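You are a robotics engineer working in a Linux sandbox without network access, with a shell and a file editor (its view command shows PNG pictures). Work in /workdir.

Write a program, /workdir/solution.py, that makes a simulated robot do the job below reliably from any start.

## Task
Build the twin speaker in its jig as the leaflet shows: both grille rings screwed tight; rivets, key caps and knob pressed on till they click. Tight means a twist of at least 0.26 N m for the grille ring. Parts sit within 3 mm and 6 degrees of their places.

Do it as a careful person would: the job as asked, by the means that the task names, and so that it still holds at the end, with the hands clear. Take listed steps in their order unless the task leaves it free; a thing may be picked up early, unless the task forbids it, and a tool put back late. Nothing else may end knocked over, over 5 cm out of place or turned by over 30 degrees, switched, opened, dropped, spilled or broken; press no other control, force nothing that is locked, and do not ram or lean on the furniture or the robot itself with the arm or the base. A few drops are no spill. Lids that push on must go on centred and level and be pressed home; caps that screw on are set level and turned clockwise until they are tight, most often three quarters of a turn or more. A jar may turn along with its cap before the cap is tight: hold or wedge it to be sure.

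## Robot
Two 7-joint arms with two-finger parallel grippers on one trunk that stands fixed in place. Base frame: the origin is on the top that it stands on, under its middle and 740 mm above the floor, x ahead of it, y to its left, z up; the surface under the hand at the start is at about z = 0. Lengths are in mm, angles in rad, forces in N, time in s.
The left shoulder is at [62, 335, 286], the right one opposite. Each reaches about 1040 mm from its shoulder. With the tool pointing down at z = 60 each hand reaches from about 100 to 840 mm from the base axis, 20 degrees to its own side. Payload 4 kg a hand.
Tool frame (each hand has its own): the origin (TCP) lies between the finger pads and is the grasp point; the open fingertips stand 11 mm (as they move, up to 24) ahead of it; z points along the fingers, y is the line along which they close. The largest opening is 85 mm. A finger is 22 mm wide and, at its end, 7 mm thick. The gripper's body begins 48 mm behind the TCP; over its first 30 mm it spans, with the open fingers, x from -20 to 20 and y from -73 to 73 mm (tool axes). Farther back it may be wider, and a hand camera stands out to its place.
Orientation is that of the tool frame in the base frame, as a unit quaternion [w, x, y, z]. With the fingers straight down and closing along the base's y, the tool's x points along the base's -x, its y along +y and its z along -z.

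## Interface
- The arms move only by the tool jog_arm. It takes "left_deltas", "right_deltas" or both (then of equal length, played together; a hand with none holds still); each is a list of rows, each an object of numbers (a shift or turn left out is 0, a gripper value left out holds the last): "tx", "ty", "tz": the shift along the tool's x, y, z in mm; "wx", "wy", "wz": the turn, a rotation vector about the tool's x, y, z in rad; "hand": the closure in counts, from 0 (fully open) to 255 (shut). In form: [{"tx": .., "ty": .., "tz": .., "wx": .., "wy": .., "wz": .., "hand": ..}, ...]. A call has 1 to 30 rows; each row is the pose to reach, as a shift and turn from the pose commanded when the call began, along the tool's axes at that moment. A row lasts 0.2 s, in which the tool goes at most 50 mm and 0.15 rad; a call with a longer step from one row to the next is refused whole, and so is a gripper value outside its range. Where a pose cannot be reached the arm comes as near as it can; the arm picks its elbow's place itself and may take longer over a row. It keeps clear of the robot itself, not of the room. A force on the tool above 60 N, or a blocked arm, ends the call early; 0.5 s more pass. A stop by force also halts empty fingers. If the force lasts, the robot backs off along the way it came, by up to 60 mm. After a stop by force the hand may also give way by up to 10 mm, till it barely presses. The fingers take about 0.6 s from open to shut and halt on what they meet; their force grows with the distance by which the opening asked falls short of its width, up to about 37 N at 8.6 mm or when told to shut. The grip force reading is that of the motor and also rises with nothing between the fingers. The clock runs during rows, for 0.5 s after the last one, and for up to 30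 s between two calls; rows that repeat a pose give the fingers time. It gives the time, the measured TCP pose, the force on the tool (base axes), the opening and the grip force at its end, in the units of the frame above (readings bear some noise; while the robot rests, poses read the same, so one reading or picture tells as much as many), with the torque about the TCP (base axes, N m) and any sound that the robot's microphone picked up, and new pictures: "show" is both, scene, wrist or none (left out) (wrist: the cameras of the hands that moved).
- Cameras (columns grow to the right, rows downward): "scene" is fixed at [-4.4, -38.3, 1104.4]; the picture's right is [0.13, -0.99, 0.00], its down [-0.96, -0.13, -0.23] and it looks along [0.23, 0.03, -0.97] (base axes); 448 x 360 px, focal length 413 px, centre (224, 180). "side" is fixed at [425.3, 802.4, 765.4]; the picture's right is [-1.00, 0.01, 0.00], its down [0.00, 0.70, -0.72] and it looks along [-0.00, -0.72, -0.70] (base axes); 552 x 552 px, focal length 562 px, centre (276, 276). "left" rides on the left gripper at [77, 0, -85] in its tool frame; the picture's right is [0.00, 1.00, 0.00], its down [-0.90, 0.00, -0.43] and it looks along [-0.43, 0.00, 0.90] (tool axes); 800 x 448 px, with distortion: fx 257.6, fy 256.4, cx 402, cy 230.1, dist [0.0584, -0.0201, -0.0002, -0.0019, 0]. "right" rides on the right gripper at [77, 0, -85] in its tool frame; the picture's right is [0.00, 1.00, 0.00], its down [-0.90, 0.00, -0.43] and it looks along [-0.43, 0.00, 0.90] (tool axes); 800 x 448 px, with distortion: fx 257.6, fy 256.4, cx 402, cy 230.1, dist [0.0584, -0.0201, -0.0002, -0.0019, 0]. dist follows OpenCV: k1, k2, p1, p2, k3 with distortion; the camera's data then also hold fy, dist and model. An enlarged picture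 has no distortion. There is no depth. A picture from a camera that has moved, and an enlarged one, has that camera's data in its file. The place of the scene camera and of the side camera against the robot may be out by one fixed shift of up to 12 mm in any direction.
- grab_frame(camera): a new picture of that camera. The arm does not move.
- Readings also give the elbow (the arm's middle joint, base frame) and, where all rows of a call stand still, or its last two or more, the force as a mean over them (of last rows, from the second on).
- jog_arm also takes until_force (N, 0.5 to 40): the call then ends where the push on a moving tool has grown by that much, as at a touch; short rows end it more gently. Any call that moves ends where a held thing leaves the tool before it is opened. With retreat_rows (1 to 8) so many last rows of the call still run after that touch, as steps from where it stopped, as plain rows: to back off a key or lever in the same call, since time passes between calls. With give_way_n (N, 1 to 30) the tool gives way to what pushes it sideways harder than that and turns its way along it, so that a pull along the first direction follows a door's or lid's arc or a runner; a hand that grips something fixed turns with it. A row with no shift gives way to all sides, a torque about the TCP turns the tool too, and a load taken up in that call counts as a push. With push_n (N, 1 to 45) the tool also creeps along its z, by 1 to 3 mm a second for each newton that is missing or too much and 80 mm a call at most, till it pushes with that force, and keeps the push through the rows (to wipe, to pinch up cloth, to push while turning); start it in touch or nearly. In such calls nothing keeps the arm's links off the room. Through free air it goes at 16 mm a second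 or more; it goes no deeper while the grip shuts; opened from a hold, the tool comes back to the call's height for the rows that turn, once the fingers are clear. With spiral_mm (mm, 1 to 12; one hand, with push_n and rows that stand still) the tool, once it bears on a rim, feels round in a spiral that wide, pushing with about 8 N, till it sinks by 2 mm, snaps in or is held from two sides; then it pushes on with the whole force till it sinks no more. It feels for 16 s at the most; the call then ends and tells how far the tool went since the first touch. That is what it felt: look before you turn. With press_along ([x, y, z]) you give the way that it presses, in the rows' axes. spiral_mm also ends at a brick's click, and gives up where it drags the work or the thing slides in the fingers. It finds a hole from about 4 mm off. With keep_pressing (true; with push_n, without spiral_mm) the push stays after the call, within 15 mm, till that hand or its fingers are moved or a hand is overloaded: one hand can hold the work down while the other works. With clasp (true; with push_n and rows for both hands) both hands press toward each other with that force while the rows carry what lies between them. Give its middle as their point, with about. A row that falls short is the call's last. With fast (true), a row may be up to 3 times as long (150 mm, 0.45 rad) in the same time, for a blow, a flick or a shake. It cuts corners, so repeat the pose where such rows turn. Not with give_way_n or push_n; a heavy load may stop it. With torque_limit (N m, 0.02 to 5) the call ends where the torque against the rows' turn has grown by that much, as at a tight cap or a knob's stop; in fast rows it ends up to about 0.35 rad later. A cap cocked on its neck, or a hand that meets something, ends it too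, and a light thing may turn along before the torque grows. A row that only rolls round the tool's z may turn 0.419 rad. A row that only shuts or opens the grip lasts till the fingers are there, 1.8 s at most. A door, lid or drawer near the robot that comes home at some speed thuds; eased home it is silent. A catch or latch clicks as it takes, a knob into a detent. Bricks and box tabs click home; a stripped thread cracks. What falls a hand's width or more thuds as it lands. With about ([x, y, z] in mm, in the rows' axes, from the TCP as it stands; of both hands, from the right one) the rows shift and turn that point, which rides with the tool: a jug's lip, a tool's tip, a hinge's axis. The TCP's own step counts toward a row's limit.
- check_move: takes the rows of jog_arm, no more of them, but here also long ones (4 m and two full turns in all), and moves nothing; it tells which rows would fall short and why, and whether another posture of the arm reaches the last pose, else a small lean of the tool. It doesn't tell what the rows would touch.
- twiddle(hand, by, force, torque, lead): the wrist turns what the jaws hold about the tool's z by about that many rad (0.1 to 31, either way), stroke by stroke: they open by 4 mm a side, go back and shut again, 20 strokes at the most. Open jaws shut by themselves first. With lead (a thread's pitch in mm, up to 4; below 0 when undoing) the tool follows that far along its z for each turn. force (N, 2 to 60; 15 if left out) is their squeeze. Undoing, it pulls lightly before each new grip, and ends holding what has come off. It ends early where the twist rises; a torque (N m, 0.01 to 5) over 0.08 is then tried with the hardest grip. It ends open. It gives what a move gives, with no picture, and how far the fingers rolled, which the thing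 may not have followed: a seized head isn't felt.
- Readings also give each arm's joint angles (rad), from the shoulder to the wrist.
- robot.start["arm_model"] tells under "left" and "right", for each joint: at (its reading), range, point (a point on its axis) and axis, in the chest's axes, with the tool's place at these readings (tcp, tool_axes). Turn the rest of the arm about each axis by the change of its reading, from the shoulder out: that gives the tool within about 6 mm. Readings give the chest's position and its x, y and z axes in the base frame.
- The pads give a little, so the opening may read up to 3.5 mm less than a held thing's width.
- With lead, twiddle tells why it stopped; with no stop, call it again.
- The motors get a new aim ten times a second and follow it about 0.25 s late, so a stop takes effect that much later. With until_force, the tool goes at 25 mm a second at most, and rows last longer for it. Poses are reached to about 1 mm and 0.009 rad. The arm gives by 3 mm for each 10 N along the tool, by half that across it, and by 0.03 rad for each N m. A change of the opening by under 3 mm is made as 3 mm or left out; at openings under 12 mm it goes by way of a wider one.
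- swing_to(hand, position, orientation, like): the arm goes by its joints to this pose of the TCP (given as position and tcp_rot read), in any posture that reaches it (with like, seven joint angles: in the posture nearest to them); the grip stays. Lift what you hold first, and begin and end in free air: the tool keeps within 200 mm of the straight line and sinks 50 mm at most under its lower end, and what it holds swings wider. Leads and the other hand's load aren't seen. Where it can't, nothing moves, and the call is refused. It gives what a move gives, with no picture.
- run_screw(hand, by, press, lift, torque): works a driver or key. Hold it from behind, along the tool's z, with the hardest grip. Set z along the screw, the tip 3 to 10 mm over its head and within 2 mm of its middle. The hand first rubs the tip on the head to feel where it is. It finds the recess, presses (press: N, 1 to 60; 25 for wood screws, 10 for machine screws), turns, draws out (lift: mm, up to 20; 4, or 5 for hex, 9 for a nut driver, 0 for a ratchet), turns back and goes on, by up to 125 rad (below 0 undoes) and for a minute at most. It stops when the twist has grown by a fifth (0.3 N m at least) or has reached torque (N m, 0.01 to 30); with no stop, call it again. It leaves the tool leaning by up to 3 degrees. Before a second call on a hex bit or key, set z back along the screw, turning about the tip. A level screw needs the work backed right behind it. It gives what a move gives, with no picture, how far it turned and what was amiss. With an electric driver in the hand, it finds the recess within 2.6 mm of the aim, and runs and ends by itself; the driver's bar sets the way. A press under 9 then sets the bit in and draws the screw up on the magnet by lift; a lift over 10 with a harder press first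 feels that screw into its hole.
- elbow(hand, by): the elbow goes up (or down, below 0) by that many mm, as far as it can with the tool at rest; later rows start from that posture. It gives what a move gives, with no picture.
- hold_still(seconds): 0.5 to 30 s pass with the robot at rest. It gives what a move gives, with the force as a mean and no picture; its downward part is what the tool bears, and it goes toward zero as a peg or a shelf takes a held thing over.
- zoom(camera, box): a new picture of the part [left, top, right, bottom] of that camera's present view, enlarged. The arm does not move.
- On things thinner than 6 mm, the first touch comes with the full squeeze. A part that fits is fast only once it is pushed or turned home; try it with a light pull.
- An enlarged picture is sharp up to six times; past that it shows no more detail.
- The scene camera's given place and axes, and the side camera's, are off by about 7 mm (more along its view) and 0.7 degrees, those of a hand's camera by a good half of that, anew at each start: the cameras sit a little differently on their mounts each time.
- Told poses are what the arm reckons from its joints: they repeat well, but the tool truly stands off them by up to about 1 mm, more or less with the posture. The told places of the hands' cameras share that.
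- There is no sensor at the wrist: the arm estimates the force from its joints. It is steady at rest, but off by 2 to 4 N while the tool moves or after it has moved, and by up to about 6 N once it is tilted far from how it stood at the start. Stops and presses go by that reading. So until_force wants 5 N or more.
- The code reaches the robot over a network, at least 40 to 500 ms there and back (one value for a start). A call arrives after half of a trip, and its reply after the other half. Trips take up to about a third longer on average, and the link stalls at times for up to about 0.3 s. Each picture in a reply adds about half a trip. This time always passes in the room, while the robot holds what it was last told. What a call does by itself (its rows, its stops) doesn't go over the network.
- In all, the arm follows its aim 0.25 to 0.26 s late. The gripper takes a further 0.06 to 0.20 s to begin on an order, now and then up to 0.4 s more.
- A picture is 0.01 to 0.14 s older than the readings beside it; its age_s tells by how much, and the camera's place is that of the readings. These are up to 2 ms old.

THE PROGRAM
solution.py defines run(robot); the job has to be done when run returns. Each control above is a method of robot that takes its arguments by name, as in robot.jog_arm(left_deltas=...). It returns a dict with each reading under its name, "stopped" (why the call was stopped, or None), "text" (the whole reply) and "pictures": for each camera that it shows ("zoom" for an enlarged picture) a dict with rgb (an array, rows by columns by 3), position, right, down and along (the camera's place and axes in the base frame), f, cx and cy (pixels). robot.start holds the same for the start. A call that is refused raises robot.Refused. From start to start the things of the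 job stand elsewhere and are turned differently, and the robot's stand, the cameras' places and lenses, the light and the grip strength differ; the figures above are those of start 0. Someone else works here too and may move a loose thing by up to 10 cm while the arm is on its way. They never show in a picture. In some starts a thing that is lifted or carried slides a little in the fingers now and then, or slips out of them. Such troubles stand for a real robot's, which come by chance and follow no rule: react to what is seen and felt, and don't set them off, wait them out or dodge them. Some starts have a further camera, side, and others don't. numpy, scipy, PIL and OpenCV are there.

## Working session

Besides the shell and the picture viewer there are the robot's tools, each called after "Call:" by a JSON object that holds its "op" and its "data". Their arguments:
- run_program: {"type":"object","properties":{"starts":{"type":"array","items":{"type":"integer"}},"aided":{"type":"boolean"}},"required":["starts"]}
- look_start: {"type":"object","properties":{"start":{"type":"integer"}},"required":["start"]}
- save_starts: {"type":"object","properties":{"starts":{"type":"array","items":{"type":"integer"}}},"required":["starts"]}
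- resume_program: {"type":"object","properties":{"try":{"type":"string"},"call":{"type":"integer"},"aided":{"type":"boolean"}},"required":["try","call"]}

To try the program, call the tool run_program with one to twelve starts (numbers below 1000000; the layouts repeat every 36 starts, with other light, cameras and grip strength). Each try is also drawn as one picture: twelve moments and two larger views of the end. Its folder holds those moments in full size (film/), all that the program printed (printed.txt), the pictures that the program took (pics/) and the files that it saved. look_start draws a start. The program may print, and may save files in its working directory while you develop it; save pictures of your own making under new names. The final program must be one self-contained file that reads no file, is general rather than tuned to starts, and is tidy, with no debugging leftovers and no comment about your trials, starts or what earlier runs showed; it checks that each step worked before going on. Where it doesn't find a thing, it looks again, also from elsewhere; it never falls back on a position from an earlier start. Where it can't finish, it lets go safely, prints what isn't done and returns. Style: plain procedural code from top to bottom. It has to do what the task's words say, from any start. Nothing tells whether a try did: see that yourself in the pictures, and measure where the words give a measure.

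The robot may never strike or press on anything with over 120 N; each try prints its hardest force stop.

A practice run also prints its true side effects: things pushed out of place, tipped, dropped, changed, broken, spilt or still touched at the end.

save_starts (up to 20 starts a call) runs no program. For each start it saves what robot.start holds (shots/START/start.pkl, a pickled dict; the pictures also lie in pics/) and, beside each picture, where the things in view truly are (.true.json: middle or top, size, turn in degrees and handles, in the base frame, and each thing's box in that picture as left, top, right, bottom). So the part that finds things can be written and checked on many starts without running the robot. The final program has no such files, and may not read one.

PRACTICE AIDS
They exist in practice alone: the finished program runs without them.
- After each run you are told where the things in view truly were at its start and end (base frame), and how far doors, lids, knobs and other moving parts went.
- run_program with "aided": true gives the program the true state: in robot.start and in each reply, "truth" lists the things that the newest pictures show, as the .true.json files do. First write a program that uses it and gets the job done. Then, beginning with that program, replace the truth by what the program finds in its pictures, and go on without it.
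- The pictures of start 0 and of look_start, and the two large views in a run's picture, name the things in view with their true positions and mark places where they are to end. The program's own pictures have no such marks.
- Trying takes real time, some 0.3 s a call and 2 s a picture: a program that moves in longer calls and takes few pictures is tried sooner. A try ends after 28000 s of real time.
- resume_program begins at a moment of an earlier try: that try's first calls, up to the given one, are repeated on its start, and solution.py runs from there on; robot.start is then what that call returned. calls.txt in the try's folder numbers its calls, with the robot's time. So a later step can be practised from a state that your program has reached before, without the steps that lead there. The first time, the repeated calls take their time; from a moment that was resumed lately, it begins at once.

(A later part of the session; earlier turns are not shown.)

```bash
cd /workdir && ls && wc -l src/*.py && cat src/a_core.py src/b_parts.py
```

```text
ba.py
ba0.pkl
ba1.pkl
ba2.py
ba3.py
ba4.pkl
ba4.py
ba5.py
ba_cam.pkl
ba_tool.pkl
build.sh
cal0.pkl
cal17.pkl
cal18.pkl
cal22.pkl
cal31.pkl
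cal34.pkl
cal4.pkl
cal6.pkl
dbg.py
dev.py
dev2.py
lib0.py
log.txt
mont.py
ortho.py
pics
runs
shots
solution.py
src
start0
stats.py
t1.py
t10.py
t2.py
t3.py
t4.py
t5.py
t6.py
t7.py
t8.py
t9.py
tri.py
v
x1.py
x2.py
x3.py
  305 src/a_core.py
   83 src/b_parts.py
  203 src/c_motion.py
  102 src/d_look.py
  186 src/e_find.py
   60 src/f_plan.py
   84 src/g_hand.py
   47 src/h_job.py
 1070 total
import cv2
import numpy as np
from scipy.optimize import least_squares
from scipy.spatial import ConvexHull
from scipy.spatial.transform import Rotation

# ---------------------------------------------------------------- poses
# A pose is a 4 x 4 matrix; lengths are in mm.

X, Y, Z = np.eye(3)


def pose_of(rotation=None, position=(0, 0, 0)):
    pose = np.eye(4)
    if rotation is not None:
        pose[:3, :3] = rotation
    pose[:3, 3] = position
    return pose


def shift(x, y, z):
    return pose_of(None, (x, y, z))


def turn(vector):
    return pose_of(Rotation.from_rotvec(vector).as_matrix())


def flat_pose(x, y, z, yaw):
    return shift(x, y, z) @ turn(Z * yaw)


def inverse(pose):
    return pose_of(pose[:3, :3].T, -pose[:3, :3].T @ pose[:3, 3])


def apply(pose, points):
    return np.asarray(points, float) @ pose[:3, :3].T + pose[:3, 3]


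def rotvec(pose):
    return Rotation.from_matrix(pose[:3, :3]).as_rotvec()


def yaw_of(pose):
    return np.arctan2(pose[1, 0], pose[0, 0])


def wrap(angle, period=2 * np.pi):
    return (angle + period / 2) % period - period / 2


def unit(vector):
    return vector / np.maximum(np.linalg.norm(vector, axis=-1, keepdims=True), 1e-9)


def nudged(pose, twist):
    """The pose shifted and turned along its own axes."""
    return pose @ shift(*twist[:3]) @ turn(twist[3:])


# ---------------------------------------------------------------- shapes
# A shape is a set of convex solids, with outlines drawn on them.

def circle(radius, z, x=0.0, y=0.0, count=40):
    angles = np.arange(count) * 2 * np.pi / count
    return np.stack([x + radius * np.cos(angles), y + radius * np.sin(angles), np.full(count, float(z))], 1)


def rectangle(half_x, half_y, z, x=0.0, y=0.0):
    return np.array([[x + half_x * i, y + half_y * j, z] for i, j in ((1, 1), (-1, 1), (-1, -1), (1, -1))], float)


def lathe(profile, x=0.0, y=0.0, count=40):
    return np.vstack([circle(radius, z, x, y, count) for radius, z in profile])


def block(half_x, half_y, bottom, top, x=0.0, y=0.0):
    return np.vstack([rectangle(half_x, half_y, bottom, x, y), rectangle(half_x, half_y, top, x, y)])


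def rounded_block(half_x, half_y, bottom, top, radius):
    ball = np.vstack([circle(np.cos(a), np.sin(a), count=12) for a in np.linspace(-1.45, 1.45, 7)]) * radius
    corners = block(half_x - radius, half_y - radius, bottom + radius, top - radius)
    middle = corners.mean(0)
    return np.vstack([c + ball[np.all(ball * (c - middle) > -1e-6, 1)] for c in corners])


def shape_of(solids, loops=(), lines=()):
    """Solids are point sets, loops closed outlines, lines single edges."""
    points, bodies, edges, first = [], [], [], 0
    for cloud in solids:
        planes = np.unique(np.round(ConvexHull(cloud).equations, 4), axis=0)
        bodies.append((first + np.arange(len(cloud)), planes))
        points.append(cloud)
        first += len(cloud)
    for outline, closed in [(loop, True) for loop in loops] + [(line, False) for line in lines]:
        index = first + np.arange(len(outline))
        pairs = np.stack([index, np.roll(index, -1)], 1)
        edges.append(pairs if closed else pairs[:-1])
        points.append(np.asarray(outline, float))
        first += len(outline)
    return {"points": np.vstack(points), "bodies": bodies, "edges": edges}


def joined(pieces):
    """One shape made of (shape, pose) pairs."""
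    whole, first = {"points": np.vstack([apply(pose, shape["points"]) for shape, pose in pieces]), "bodies": [], "edges": []}, 0
    for shape, pose in pieces:
        whole["bodies"] += [(index + first, planes @ inverse(pose)) for index, planes in shape["bodies"]]
        whole["edges"] += [pairs + first for pairs in shape["edges"]]
        first += len(shape["points"])
    return whole


# ---------------------------------------------------------------- pictures

def project(view, points):
    local = apply(inverse(view["pose"]), points)
    depth = np.maximum(local[..., 2], 1.0)
    x, y = local[..., 0] / depth, local[..., 1] / depth
    if view["dist"] is not None:
        k1, k2, p1, p2, _ = view["dist"]
        r2 = np.minimum(x * x + y * y, 4.0)
        gain = 1 + k1 * r2 + k2 * r2 * r2
        x, y = x * gain + 2 * p1 * x * y + p2 * (r2 + 2 * x * x), y * gain + p1 * (r2 + 2 * y * y) + 2 * p2 * x * y
    return np.stack([view["cx"] + view["f"] * x, view["cy"] + view["fy"] * y], -1)


def sample(image, pixels):
    grid = np.asarray(pixels, np.float32)
    flat = grid.reshape(-1, 2)
    padded = np.vstack([flat, np.zeros((-len(flat) % 256, 2), np.float32)]).reshape(-1, 256, 2)
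    values = cv2.remap(image, padded, None, cv2.INTER_LINEAR, borderMode=cv2.BORDER_REPLICATE)
    return values.reshape((-1,) + image.shape[2:])[:len(flat)].reshape(grid.shape[:-1] + image.shape[2:])


def in_picture(view, pixels, margin=3):
    height, width = view["rgb"].shape[:2]
    return np.all((pixels > margin) & (pixels < [width - 1 - margin, height - 1 - margin]), -1)


def gradients(view):
    """Colour gradients in units of the picture's grain."""
    memo = view["memo"]
    if "gradients" not in memo:
        image = cv2.GaussianBlur(np.sqrt(view["rgb"].astype(np.float32) + 8), (0, 0), 1.2)
        across, down = cv2.Sobel(image, cv2.CV_32F, 1, 0), cv2.Sobel(image, cv2.CV_32F, 0, 1)
        grain = max(np.percentile(np.sqrt((across ** 2 + down ** 2).sum(2)), 40), 0.06)
        memo["gradients"] = across / grain, down / grain
    return memo["gradients"]


def edge_strength(across, down, normals):
    """How clearly, from 0 to 1, an edge with these normals shows."""
    nx, ny = normals[..., :1], normals[..., 1:]
    square = ((across * nx + down * ny) ** 2).sum(-1) - 2 * ((across * ny - down * nx) ** 2).sum(-1)
    return np.sqrt(np.maximum(square, 0))


def hidden(shape, points, eye, slack=0.25):
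    """Which points (in the shape's frame) lie behind one of its solids, seen from the eye."""
    covered = np.zeros(len(points), bool)
    rays = eye - points
    squares = (rays ** 2).sum(1)
    for index, planes in shape["bodies"]:
        cloud = shape["points"][index]
        middle = (cloud.min(0) + cloud.max(0)) / 2
        reach = np.linalg.norm(cloud - middle, axis=1).max() + max(-slack, 0)
        along = np.clip(((middle - points) * rays).sum(1) / squares, 0, 1)
        near = np.flatnonzero(~covered & (np.linalg.norm(points + along[:, None] * rays - middle, axis=1) < reach))
        if len(near):
            outside = points[near] @ planes[:, :3].T + planes[:, 3] + slack
            rate = rays[near] @ planes[:, :3].T
            rate[np.abs(rate) < 1e-9] = 1e-9
            crossing = -outside / rate
            enter = np.where(rate < 0, crossing, 0).max(1)
            leave = np.where(rate > 0, crossing, 1).min(1)
            covered[near] = np.maximum(enter, 0) < leave
    return covered


def uncovered(view, points, covers, slack=-1.0):
    """Which points (base frame) show in the picture, past the given (shape, pose) pairs."""
    seen = in_picture(view, project(view, points)) & (apply(inverse(view["pose"]), points)[:, 2] > 20)
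    for shape, pose in covers:
        back = inverse(pose)
        seen[seen] = ~hidden(shape, apply(back, points[seen]), apply(back, view["pose"][:3, 3]), slack)
    return seen


def edge_points(shape, pose, view, count=500):
    """Evenly spread points on the edges of a shape that show, with their normals in the picture."""
    pixels = project(view, apply(pose, shape["points"]))
    edges = list(shape["edges"])
    for index, _ in shape["bodies"]:
        rim = index[cv2.convexHull(pixels[index].astype(np.float32), returnPoints=False)[:, 0]]
        edges.append(np.stack([rim, np.roll(rim, -1)], 1))
    edges = np.vstack(edges)
    steps = pixels[edges[:, 1]] - pixels[edges[:, 0]]
    lengths = np.linalg.norm(steps, axis=1) + 1e-9
    ends = np.cumsum(lengths)
    marks = np.arange(0.5, ends[-1], max(ends[-1] / count, 1.5))
    which = np.searchsorted(ends, marks)
    share = (1 - (ends[which] - marks) / lengths[which])[:, None]
    points = shape["points"][edges[which, 0]] * (1 - share) + shape["points"][edges[which, 1]] * share
    normals = steps[which, ::-1] * [1, -1] / lengths[which, None]
    keep = uncovered(view, apply(pose, points), view["covers"])
    keep[keep] = ~hidden(shape, points[keep], apply(inverse(pose), view["pose"][:3, 3]))
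    return points[keep], normals[keep], (edges[which][keep], share[keep])


def nearest_edges(view, pixels, normals, reach):
    """For each point the offset along its normal to the likeliest edge, and that edge's clearness."""
    offsets = np.arange(-np.ceil(reach) - 1, np.ceil(reach) + 1.1, 0.5)
    grid = pixels[:, None] + offsets[None, :, None] * normals[:, None]
    strength = edge_strength(*(sample(g, grid) for g in gradients(view)), normals[:, None])
    left, middle, right = strength[:, :-2], strength[:, 1:-1], strength[:, 2:]
    clear = np.clip((middle - 1.5) / (middle + 3), 0, 1) * ((middle >= left) & (middle > right))
    best = np.argmax(clear * np.exp(-(offsets[1:-1] / reach) ** 2), 1)
    rows = np.arange(len(best))
    a, b, c = left[rows, best], middle[rows, best], right[rows, best]
    return offsets[1:-1][best] + 0.25 * np.clip((a - c) / np.minimum(a - 2 * b + c, -1e-6), -1, 1), clear[rows, best]


def refine(shape, pose, views, freedom, reaches=(6, 4, 3, 2, 2), count=600):
    """Fit a shape's edges to the pictures. freedom holds the likely error along and about each of its
    axes, 0 for a fixed one. Returns the pose and the share of its edges that were found."""
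    free = np.flatnonzero(freedom)
    scale = np.asarray(freedom, float)[free]
    twist = np.zeros(6)
    found = 0.0
    for reach in reaches:
        current = nudged(pose, twist)
        rows, gaps, weights = [], [], []
        for view in views:
            points, normals, _ = edge_points(shape, current, view, count)
            if len(points) < 8:
                continue
            pixels = project(view, apply(current, points))
            gap, clear = nearest_edges(view, pixels, normals, reach)
            moved = [project(view, apply(nudged(pose, twist + 1e-3 * np.eye(6)[k]), points)) for k in free]
            rows.append(np.stack([((m - pixels) * normals).sum(1) * 1e3 for m in moved], 1) * scale)
            gaps.append(gap)
            weights.append(clear)
        if not rows:
            return pose, 0.0
        rows, gaps, clear = np.vstack(rows), np.concatenate(gaps), np.concatenate(weights)
        step = np.zeros(len(free))
        for _ in range(4):
            weight = 0.1 * clear / (1 + ((gaps - rows @ step) / (0.4 * reach)) ** 2) ** 2
            step = np.linalg.solve(rows.T @ (rows * weight[:, None]) + np.eye(len(free)),
                                   rows.T @ (gaps * weight) - twist[free] / scale)
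        twist[free] += step * scale
        found = np.mean((np.abs(gaps - rows @ step) < 2.0) & (clear > 0.15))
    return nudged(pose, twist), found


def edge_maps(view, blur):
    """Pictures of thin edges, one for each of 12 directions, widened by blur pixels."""
    memo = view["memo"]
    if "ridges" not in memo:
        across, down = gradients(view)
        xx, yy, xy = (across ** 2).sum(2), (down ** 2).sum(2), (across * down).sum(2)
        angle = 0.5 * np.arctan2(2 * xy, xx - yy)
        size = np.sqrt(np.sqrt((xx - yy) ** 2 + 4 * xy ** 2))
        grid = np.stack(np.meshgrid(np.arange(size.shape[1]), np.arange(size.shape[0])), -1).astype(np.float32)
        normal = np.stack([np.cos(angle), np.sin(angle)], -1)
        ahead, behind = (cv2.remap(size, grid + side * normal, None, cv2.INTER_LINEAR) for side in (1, -1))
        memo["ridges"] = np.clip((size - 2) / (size + 3), 0, 1) * ((size >= ahead) & (size >= behind)), angle
    blur = int(max(1, round(blur)))
    if memo.get("blur") != blur:
        ridges, angle = memo["ridges"]
        kernel = cv2.getStructuringElement(cv2.MORPH_ELLIPSE, (2 * blur + 1, 2 * blur + 1))
        memo["blur"], memo["maps"] = blur, np.stack([
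            cv2.GaussianBlur(cv2.dilate(ridges * (np.abs(wrap(angle - k * np.pi / 12, np.pi)) < 0.27), kernel), (0, 0), 0.6 * blur)
            for k in range(12)])
    return memo["maps"]


def ranked(shape, poses, view, span, step, axes=(X, Y)):
    """Slide each pose along two axes, by up to span, to where the shape's edges fit best.
    Gives (score, pose) pairs, the best first."""
    line = np.arange(-span, span + step / 2, step)
    grid = np.stack(np.meshgrid(line, line), -1).reshape(-1, 2)
    height, width = view["rgb"].shape[:2]
    results = []
    for pose in poses:
        points, normals, _ = edge_points(shape, pose, view, 350)
        if len(points) < 8:
            results.append((0.0, pose))
            continue
        points = apply(pose, points)
        pixels = project(view, points)
        slopes = np.stack([project(view, points + axis) - pixels for axis in axes], 1)
        maps = edge_maps(view, 0.6 * step * np.median(np.linalg.norm(slopes, axis=2).max(1)))
        spots = np.rint(pixels + np.einsum("gk,nkc->gnc", grid, slopes)).astype(int)
        kinds = np.rint(np.arctan2(normals[:, 1], normals[:, 0]) * 12 / np.pi).astype(int) % 12
        scores = maps[kinds, np.clip(spots[..., 1], 0, height - 1), np.clip(spots[..., 0], 0, width - 1)].mean(1)
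        results.append((scores.max(), shift(*(grid[scores.argmax()] @ np.array(axes))) @ pose))
    return sorted(results, key=lambda result: -result[0])


def search(shape, poses, view, span, step, axes=(X, Y)):
    return ranked(shape, poses, view, span, step, axes)[0][1]


# ---------------------------------------------------------------- the kit
# Each part's frame lies under its middle, with x away from the robot once it is built in.

CORNERS = [(36, 101), (-36, 101), (-36, -101), (36, -101)]
POSTS = [(30, 31), (30, -31), (-30, 31), (-30, -31), (-12, -31)]
PINS = [(30, 31), (-12, -31)]
COLLARS = [(0, 68), (0, -68)]
STEMS = {"red key cap": (-16, 18), "white key cap": (-16, 0), "yellow key cap": (-16, -18)}
SHAFT = (12, 0)
WALLS = [(1.8, 114.7, s * 47.9, 0) for s in (1, -1)] + [(49.7, 1.8, 0, s * 112.9) for s in (1, -1)]
RIBS = ([(11.9, 1.1, 0, s * y) for s in (1, -1) for y in (90.5, 45.3, 21.7)]
        + [(1.1, 11.9, s * x, y) for s in (1, -1) for x, y in ((36.5, 0), (25.3, 68), (25.3, -68))])

SHAPES = {
    "housing": shape_of(
        [block(48, 113, 7, 11.9)] + [block(a, b, 6, 53.3, x, y) for a, b, x, y in WALLS]
        + [block(a, b, 12, 15, x, y) for a, b, x, y in RIBS]
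        + [lathe([(8.6, 12), (8.6, 47.9)], *at, 32) for at in CORNERS]
        + [lathe([(3.9, 12), (3.9, 35)], *at, 24) for at in POSTS]
        + [lathe([(2.05, 35), (2.05, 40.7), (1.05, 42.2)], *at, 16) for at in PINS],
        [circle(radius, 47.9, *at) for at in CORNERS for radius in (8.6, 3.3)]
        + [circle(3.9, 35, *at, 24) for at in POSTS] + [rectangle(46.1, 111.1, 12)]),
    "felt pad": shape_of([rounded_block(23, 20, 0, 15.9, 3)]),
    "battery pack": shape_of([rounded_block(34, 19, 0, 19.1, 7)]),
    "amplifier board": shape_of(
        [block(37, 37, 0, 1.6), rounded_block(26.9, 26, -0.4, 20.9, 2),
         lathe([(3.05, 20.9), (3.05, 27.4), (1.75, 28.9)], *SHAFT, 16)]
        + [lathe([(2.15, 20.9), (2.15, 25.8), (1.15, 27)], *at, 16) for at in STEMS.values()],
        [rectangle(37, 37, 1.6), circle(1.75, 28.9, *SHAFT, 16)] + [circle(2.8, 1.6, *at, 20) for at in PINS]
        + [circle(5.1, 21, *at, 24) for at in STEMS.values()]),
    "front panel": shape_of(
        [block(45.4, 110.4, 0, 4)] + [lathe([(24.5, 4), (24.5, 13)], *at) for at in COLLARS],
        [rectangle(45.4, 110.4, 4), rectangle(28.5, 27.5, 4)] + [circle(3.95, 4, *at, 24) for at in CORNERS]
        + [circle(radius, 13, *at) for at in COLLARS for radius in (24.5, 21)]),
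    "push rivet": shape_of([lathe([(6, 0), (7, 1), (7, 10.6)]), lathe([(3, 10.6), (3, 21.3), (1.7, 22.8)])],
                           [circle(7, 10.6), circle(6.5, 0.3)]),
    "speaker driver": shape_of([lathe([(15.2, 0), (15.2, 12.4)]), lathe([(14.7, 12.4), (19, 23.5)]),
                                lathe([(24, 23.5), (24, 32.2)])], [circle(24, 32.2)]),
    "grille ring": shape_of([lathe([(29, 0), (29, 17.9), (26, 19.6)])], [circle(29, 17.9), circle(24, 19.6)]),
    "knob": shape_of([lathe([(10.95, 0), (10.95, 15.3), (10.5, 16.35), (9.45, 16.8)])], [circle(10.5, 16.35)]),
    "rack": shape_of([block(16, 70, 0, 15.5)],
                     [rectangle(16, 70, 15.5)] + [circle(3.6, 15.5, 0, y, 20) for y in (-54, -18, 18, 54)]),
    "jig": shape_of([block(70, 140, 0, 7), block(57, 75, 7, 22), block(35, 122, 7, 22)]),
    "leaflet": shape_of([np.vstack([block(3, 211, 0, 2, 3), block(2, 211, 262, 265, 152)]), block(99, 207, 0, 2, 99),
                         np.vstack([block(90, 150, 0, 2, 100), block(2, 150, 190, 200, 120)])]),
    **dict.fromkeys(STEMS, shape_of([lathe([(6.65, 0), (6.65, 10.2), (6.2, 11.25), (5.15, 11.7)])],
                                    [circle(6.2, 11.25)])),
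}

# For each kind, in the order of looking for it: its colour, the half sizes and the height of the patch
# that it shows from above, and the turn after which it looks the same (0 for a round one).
LOOKS = {
    "housing": ("teal", 50, 115, 50, np.pi), "front panel": ("light", 45, 110, 4, np.pi), "rack": ("light", 16, 70, 14, np.pi),
    "amplifier board": ("green", 37, 37, 2, 2 * np.pi), "grille ring": ("orange", 29, 29, 16, 0),
    "battery pack": ("blue", 34, 19, 12, np.pi), "speaker driver": ("dark", 24, 24, 28, 0),
    "felt pad": ("light", 23, 20, 12, np.pi), "red key cap": ("red", 6.7, 6.7, 8, 0), "yellow key cap": ("yellow", 6.7, 6.7, 8, 0),
    "knob": ("grey", 11, 11, 16, 0), "white key cap": ("light", 6.7, 6.7, 11, 0), "push rivet": ("dark", 7, 7, 7, 0),
}

# Ways to take each part: where (x, y), the turns of the tool, the width there, and the height of the
# fingertips for building it in and for only moving it.
ALONG, ACROSS = (0, np.pi), (np.pi / 2, -np.pi / 2)
GRIPS = {
    "felt pad": [((0, 0), ACROSS, 46, 5.5, 2), ((0, 0), ALONG, 40, 5.5, 2)],
    "battery pack": [((7, 0), ALONG, 38, 5, 2), ((0, 0), ACROSS, 68, 5, 2)],
    "amplifier board": [((2, 0), ALONG, 52, 9.5, 7), ((0, 0), ACROSS, 53.8, 9.5, 7)],
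    "front panel": [(COLLARS[0], ALONG, 49, 5.2, 5.2)],
    "push rivet": [((0, 0), (0,), 6, 11.8, 11.8)], "speaker driver": [((0, 0), (0,), 48, 24.8, 18)],
    "grille ring": [((0, 0), (0,), 58, 9, 3)], "knob": [((0, 0), (0,), 21.9, 4, 2)],
    **dict.fromkeys(STEMS, [((0, 0), (0,), 13.3, 2.5, 1.5)]),
}

# The leaflet's steps: the part, what it goes on, and its place there.
STEPS = ([("felt pad", "housing", shift(*at, 12)) for at in COLLARS]
         + [("battery pack", "housing", shift(0, 0, 12)), ("amplifier board", "housing", shift(0, 0, 35)),
            ("front panel", "housing", shift(0, 0, 48))]
         + [("push rivet", "housing", shift(*at, 62.6) @ turn(Y * np.pi)) for at in CORNERS]
         + [("speaker driver", "front panel", shift(*at, -10.5)) for at in COLLARS]
         + [("grille ring", "front panel", shift(*at, 4.5)) for at in COLLARS]
         + [(cap, "amplifier board", shift(*at, 21)) for cap, at in STEMS.items()]
         + [("knob", "amplifier board", shift(*SHAFT, 21))])
```

```bash
cd /workdir && cat src/c_motion.py src/f_plan.py
```

```text
# ---------------------------------------------------------------- the robot

HANDS = ("left", "right")
SIDE = {"left": 1, "right": -1}
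DOWN = turn(Y * np.pi)
UPPER_ARM, FOREARM, WRIST = 420.9, 314.4, 309.5
MOUNT = pose_of(Rotation.from_matrix([[0, -0.9015, -0.4328], [1, 0, 0], [0, -0.4328, 0.9015]]).as_matrix(), (77, 0, -85))

cell = {}


def other(hand):
    return HANDS[hand == "left"]


def read(hand, name):
    return cell["reading"][f"{hand}_{name}"]


def tool(hand):
    w, x, y, z = read(hand, "tcp_rot")
    return pose_of(Rotation.from_quat([x, y, z, w]).as_matrix(), read(hand, "position"))


def shoulder(hand):
    return cell["shoulder"][hand]


def pointing_down(point, yaw, lean=0.0):
    return flat_pose(*point, yaw) @ turn(Y * lean) @ DOWN


def raised(pose, by):
    return shift(0, 0, by) @ pose


def joints_for(hand, pose):
    """The joint angles for a tool pose with the elbow up, or None where a joint has too little room left."""
    wrist = apply(pose, -WRIST * Z) - shoulder(hand)
    bend = np.arccos(np.clip((wrist @ wrist - UPPER_ARM ** 2 - FOREARM ** 2) / (2 * UPPER_ARM * FOREARM), -1, 1))
    bearing = np.arctan2(wrist[1], wrist[0])
    slope = np.arctan2(np.hypot(*wrist[:2]), wrist[2]) - np.arctan2(FOREARM * np.sin(bend), UPPER_ARM + FOREARM * np.cos(bend))
    local = (inverse(turn(Z * bearing) @ turn(Y * (slope + bend))) @ pose)[:3, :3]
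    twist, nod, roll = np.arctan2(local[1, 2], local[0, 2]), np.arccos(np.clip(local[2, 2], -1, 1)), np.arctan2(-local[2, 1], local[2, 0])
    if not (0.45 < bend < 2.48 and 0.15 < nod < 1.97 and abs(twist) < 2.8 and abs(roll) < 2.85 and abs(bearing) < 2.4):
        return None
    return np.array([-SIDE[hand] * bearing, slope, 0, bend, SIDE[hand] * twist, nod, SIDE[hand] * roll])


def tool_at(hand, joints):
    pose = shift(*shoulder(hand)) @ turn(Z * -SIDE[hand] * joints[0])
    for length, nod, twist in zip((UPPER_ARM, FOREARM, WRIST), joints[1::2], joints[2::2]):
        pose = pose @ turn(Y * nod) @ flat_pose(0, 0, length, SIDE[hand] * twist)
    return pose @ turn(Z * np.pi)


def tip_of(width):
    """How far the fingertips stand ahead of the TCP at this opening."""
    return np.sqrt(57.5 ** 2 - (width / 2 - 5.7) ** 2) - 33.1


def counts_of(width):
    return float(np.interp(width, [0, 6, 12.1, 18.2, 34.9, 52.3, 85.2], [255, 240, 220, 200, 150, 100, 0]))


def note(hand, reading, aim=None):
    """Rows count from the pose last commanded, which isn't told: it is reckoned from the moves,
    and held to the mean of the readings."""
    cell["reading"] = reading
    error = np.eye(4) if aim is None else inverse(aim) @ tool(hand)
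    error = np.r_[error[:3, 3], rotvec(error)]
    if aim is None or reading["stopped"] or np.linalg.norm(error * [1, 1, 1, 120, 120, 120]) > 2.5:
        cell["aim"][hand], cell["samples"][hand] = tool(hand), 0
    else:
        cell["samples"][hand] += 1
        cell["aim"][hand] = nudged(aim, error / min(cell["samples"][hand], 6))
    return reading


def move(hand, pose, width=None, pace=25.0, rests=0, **options):
    """Go straight to a pose at so many mm a row, and stay there for some more rows."""
    step = inverse(cell["aim"][hand]) @ pose
    step = np.r_[step[:3, 3], rotvec(step)]
    count = min(int(max(np.linalg.norm(step[:3]) / pace, np.linalg.norm(step[3:]) / 0.14)) + 1, 30 - rests)
    rows = [dict(zip(("tx", "ty", "tz", "wx", "wy", "wz"), map(float, step * min(k / count, 1))))
            for k in range(1, count + rests + 1)]
    if width is not None:
        rows = [dict(row, hand=counts_of(width)) for row in rows]
    return note(hand, cell["robot"].jog_arm(**{hand + "_deltas": rows}, **options), None if "push_n" in options else pose)


def set_fingers(hand, width):
    move(hand, cell["aim"][hand], width)
    return read(hand, "width")


def swing(hand, pose):
    x, y, z, w = map(float, Rotation.from_matrix(pose[:3, :3]).as_quat())
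    reading = cell["robot"].swing_to(hand=hand, position=pose[:3, 3].tolist(), orientation=[w, x, y, z],
                                     like=joints_for(hand, pose).tolist())
    cell["samples"][hand] = 1
    return note(hand, reading, pose)


# ---------------------------------------------------------------- room to move

def gripper_solids(width):
    """Wrist, cameras, palm, and each finger's links, bone and pad, as pairs of rectangles in the tool's frame."""
    tip, gap = tip_of(width), width / 2
    solids = [block(44, 44, -350, -100), block(32, 46, -125, -75, 70), block(22, 30, -135, -85, -42),
              block(30, 48, -190, -140, 65), block(38, 38, -100, -78), block(20, 73, -95, -62), block(20, 30, -62, -48)]
    for side in (1, -1):
        solids += [np.vstack([rectangle(20, 36, -62, 0, side * 36), rectangle(20, 16, tip - 48, 0, side * (gap + 16))]),
                   np.vstack([rectangle(20, 16, tip - 48, 0, side * (gap + 16)), rectangle(13, 8, tip - 37, 0, side * (gap + 8))]),
                   np.vstack([rectangle(8, 5, tip - 38, 0, side * (gap + 10)), rectangle(8, 1, tip - 4, 0, side * (gap + 7))]),
                   block(11, 3.4, tip - 38, tip - 4, 0, side * (gap + 3.4)),
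                   np.vstack([rectangle(11, 3.4, tip - 4, 0, side * (gap + 3.4)), rectangle(8, 3.4, tip, 0, side * (gap + 3.4))])]
    return solids


def gripper_points(width):
    """Points all over the gripper's surface, closest on the fingers."""
    clouds = []
    for solid in gripper_solids(width):
        corners = solid[[2, 3, 1, 0, 6, 7, 5, 4]].reshape(2, 2, 2, 3)
        spacing = np.interp(solid[:, 2].max(), [-100, -40, 0], [22, 9, 4])
        shares = [np.linspace(0, 1, int(size / spacing) + 2) for size in np.ptp(solid, axis=0)[::-1]]
        cloud = np.einsum("ai,bj,ck,ijkd->abcd", *(np.stack([1 - s, s], 1) for s in shares), corners)
        skin = np.ones(cloud.shape[:3], bool)
        skin[1:-1, 1:-1, 1:-1] = False
        clouds.append(cloud[skin])
    return np.vstack(clouds)


def robot_pieces():
    """The arms' bases and the camera post between them."""
    base = shape_of([lathe([(48, 0), (48, 200)], count=20), lathe([(62, 200), (62, 345)], count=20)])
    post = shape_of([lathe([(52, 0), (52, 70)], count=20), block(85, 32, 60, 125, -20), block(60, 35, 125, 1000, -25)])
    return [(base, shift(*shoulder(hand)[:2], 0)) for hand in HANDS] + [(post, np.eye(4))]


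def pieces_of(things):
    return [(SHAPES[thing["kind"]], thing["pose"]) for thing in things]


def obstacles(hand, leaving_out=None):
    """All that this hand has to keep clear of, as convex solids with their bounds."""
    pieces = cell["room"] + pieces_of(t for t in cell["fixed"] + cell["built"] + cell["loose"] if t is not leaving_out)
    whole = joined(pieces + [(shape_of([block(110, 85, -400, 25)]), tool(other(hand)))])
    bounds = np.array([[whole["points"][index].min(0), whole["points"][index].max(0)] for index, _ in whole["bodies"]])
    return bounds, [planes for _, planes in whole["bodies"]]


def clearance(points, solids, enough=25.0):
    """The least distance from the points to the solids, as far as it is under enough."""
    bounds, planes = solids
    for k in np.flatnonzero(np.all((bounds[:, 0] < points.max(0) + enough) & (bounds[:, 1] > points.min(0) - enough), 1)):
        near = points[np.all((points > bounds[k, 0] - enough) & (points < bounds[k, 1] + enough), 1)]
        if len(near):
            enough = min(enough, max((near @ planes[k][:, :3].T + planes[k][:, 3]).max(1).min(), 0))
    return enough


def route_to(hand, pose):
    """The lowest clear way to a pose: up, across by the joints, and down. None where there is none."""
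    points, solids = gripper_points(read(hand, "width"))[::3], obstacles(hand)
    if cell["held"][hand]:
        points = np.vstack([points, apply(cell["held"][hand]["grip"], SHAPES[cell["held"][hand]["kind"]]["points"])])
    for height in (70, 100, 130, 170, 220, 280, 345):
        ends = [raised(end, max(height - end[2, 3], 0)) for end in (tool(hand), pose)]
        first, last = (joints_for(hand, end) for end in ends)
        if first is not None and last is not None:
            way = [tool_at(hand, first + s * (last - first)) for s in np.linspace(0, 1, int(np.abs(last - first).max() / 0.07) + 2)]
            if all(clearance(apply(step, points), solids, 20) >= 20 for step in way):
                return ends
    return None


def travel(hand, pose):
    """Go to a pose by a clear way. Tells whether the hand got there."""
    ends = route_to(hand, pose)
    if ends is None:
        return False
    if ends[0][2, 3] > tool(hand)[2, 3] + 2 and move(hand, ends[0])["stopped"]:
        return False
    try:
        if swing(hand, ends[1])["stopped"]:
            return False
    except cell["robot"].Refused:
        return False
    if ends[1][2, 3] > pose[2, 3]:
        move(hand, pose)
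    return np.linalg.norm(tool(hand)[:3, 3] - pose[:3, 3]) < 4


def rest_pose(hand):
    return pointing_down(shoulder(hand) * [1, 1, 0] + [340, 130 * SIDE[hand], 345], np.pi)


def park(hand):
    return np.linalg.norm(tool(hand)[:3, 3] - rest_pose(hand)[:3, 3]) < 10 or travel(hand, rest_pose(hand))


# ---------------------------------------------------------------- choosing grips

def symmetries(kind):
    period = LOOKS[kind][4] or np.pi / 12
    return [turn(Z * angle) for angle in np.arange(round(2 * np.pi / period)) * period]


def grips_on(kind, lean=0.0, building=True):
    """(tool pose in the part's frame, width) pairs. A leaning finger takes the part with its lower corner."""
    grips = []
    for (x, y), yaws, width, *tips in GRIPS[kind]:
        pivot = shift(-4 * np.sign(lean), 0, 5 - tip_of(width))
        for yaw in yaws:
            pose = pointing_down((x, y, 0), yaw, lean) @ pivot
            lowest = apply(pose, finger_shape(width)["points"])[:, 2].min()
            grips.append((raised(pose, tips[not building] - lowest), width))
    return grips


def pose_cost(hand, pose, points, solids):
    """How awkward a tool pose is for the arm and for lack of room; infinite where it won't do."""
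    joints = joints_for(hand, pose)
    if joints is None or joints_for(hand, raised(pose, 80)) is None or pose[1, 3] * SIDE[hand] < -290:
        return np.inf
    room = clearance(apply(raised(pose, 3), points), solids, 14)
    if room < 1.5 or clearance(apply(raised(pose, 60), points[::2]), solids, 8) < 8:
        return np.inf
    return 40 / room + 0.3 * joints[6] ** 2 + 2 * (joints[3] - 1.7) ** 2


def best_pose(hand, poses, opening, solids, extra=lambda pose: 0.0):
    points = gripper_points(opening)
    costs = [pose_cost(hand, pose, points, solids) + extra(pose) for pose in poses]
    return min(costs), poses[int(np.argmin(costs))]


def placing_pose(hand, kind, place, grip, width):
    """The best tool pose for building a part in, with the camera over the housing if it can be."""
    middle = cell["housing"]["pose"][:2, 3]
    return best_pose(hand, [place @ twin @ grip for twin in symmetries(kind)], width + 5, obstacles(hand),
                     lambda pose: np.linalg.norm(apply(pose, 77 * X)[:2] - middle) / 30)


def picking_pose(hand, thing, grip, width):
    return best_pose(hand, [thing["pose"] @ twin @ grip for twin in symmetries(thing["kind"])],
                     min(width + 12, 85), obstacles(hand, thing))


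def direct_plans(thing, place, hands=HANDS):
    """Ways to take a part that also suit its place, the best first."""
    plans = []
    for hand in hands:
        for grip, width in grips_on(thing["kind"]):
            cost, pose = picking_pose(hand, thing, grip, width)
            if cost < np.inf:
                cost += placing_pose(hand, thing["kind"], place, grip, width)[0]
                plans.append({"cost": cost, "hand": hand, "thing": thing, "grip": inverse(thing["pose"]) @ pose, "width": width})
    return sorted((plan for plan in plans if plan["cost"] < np.inf), key=lambda plan: plan["cost"])
```

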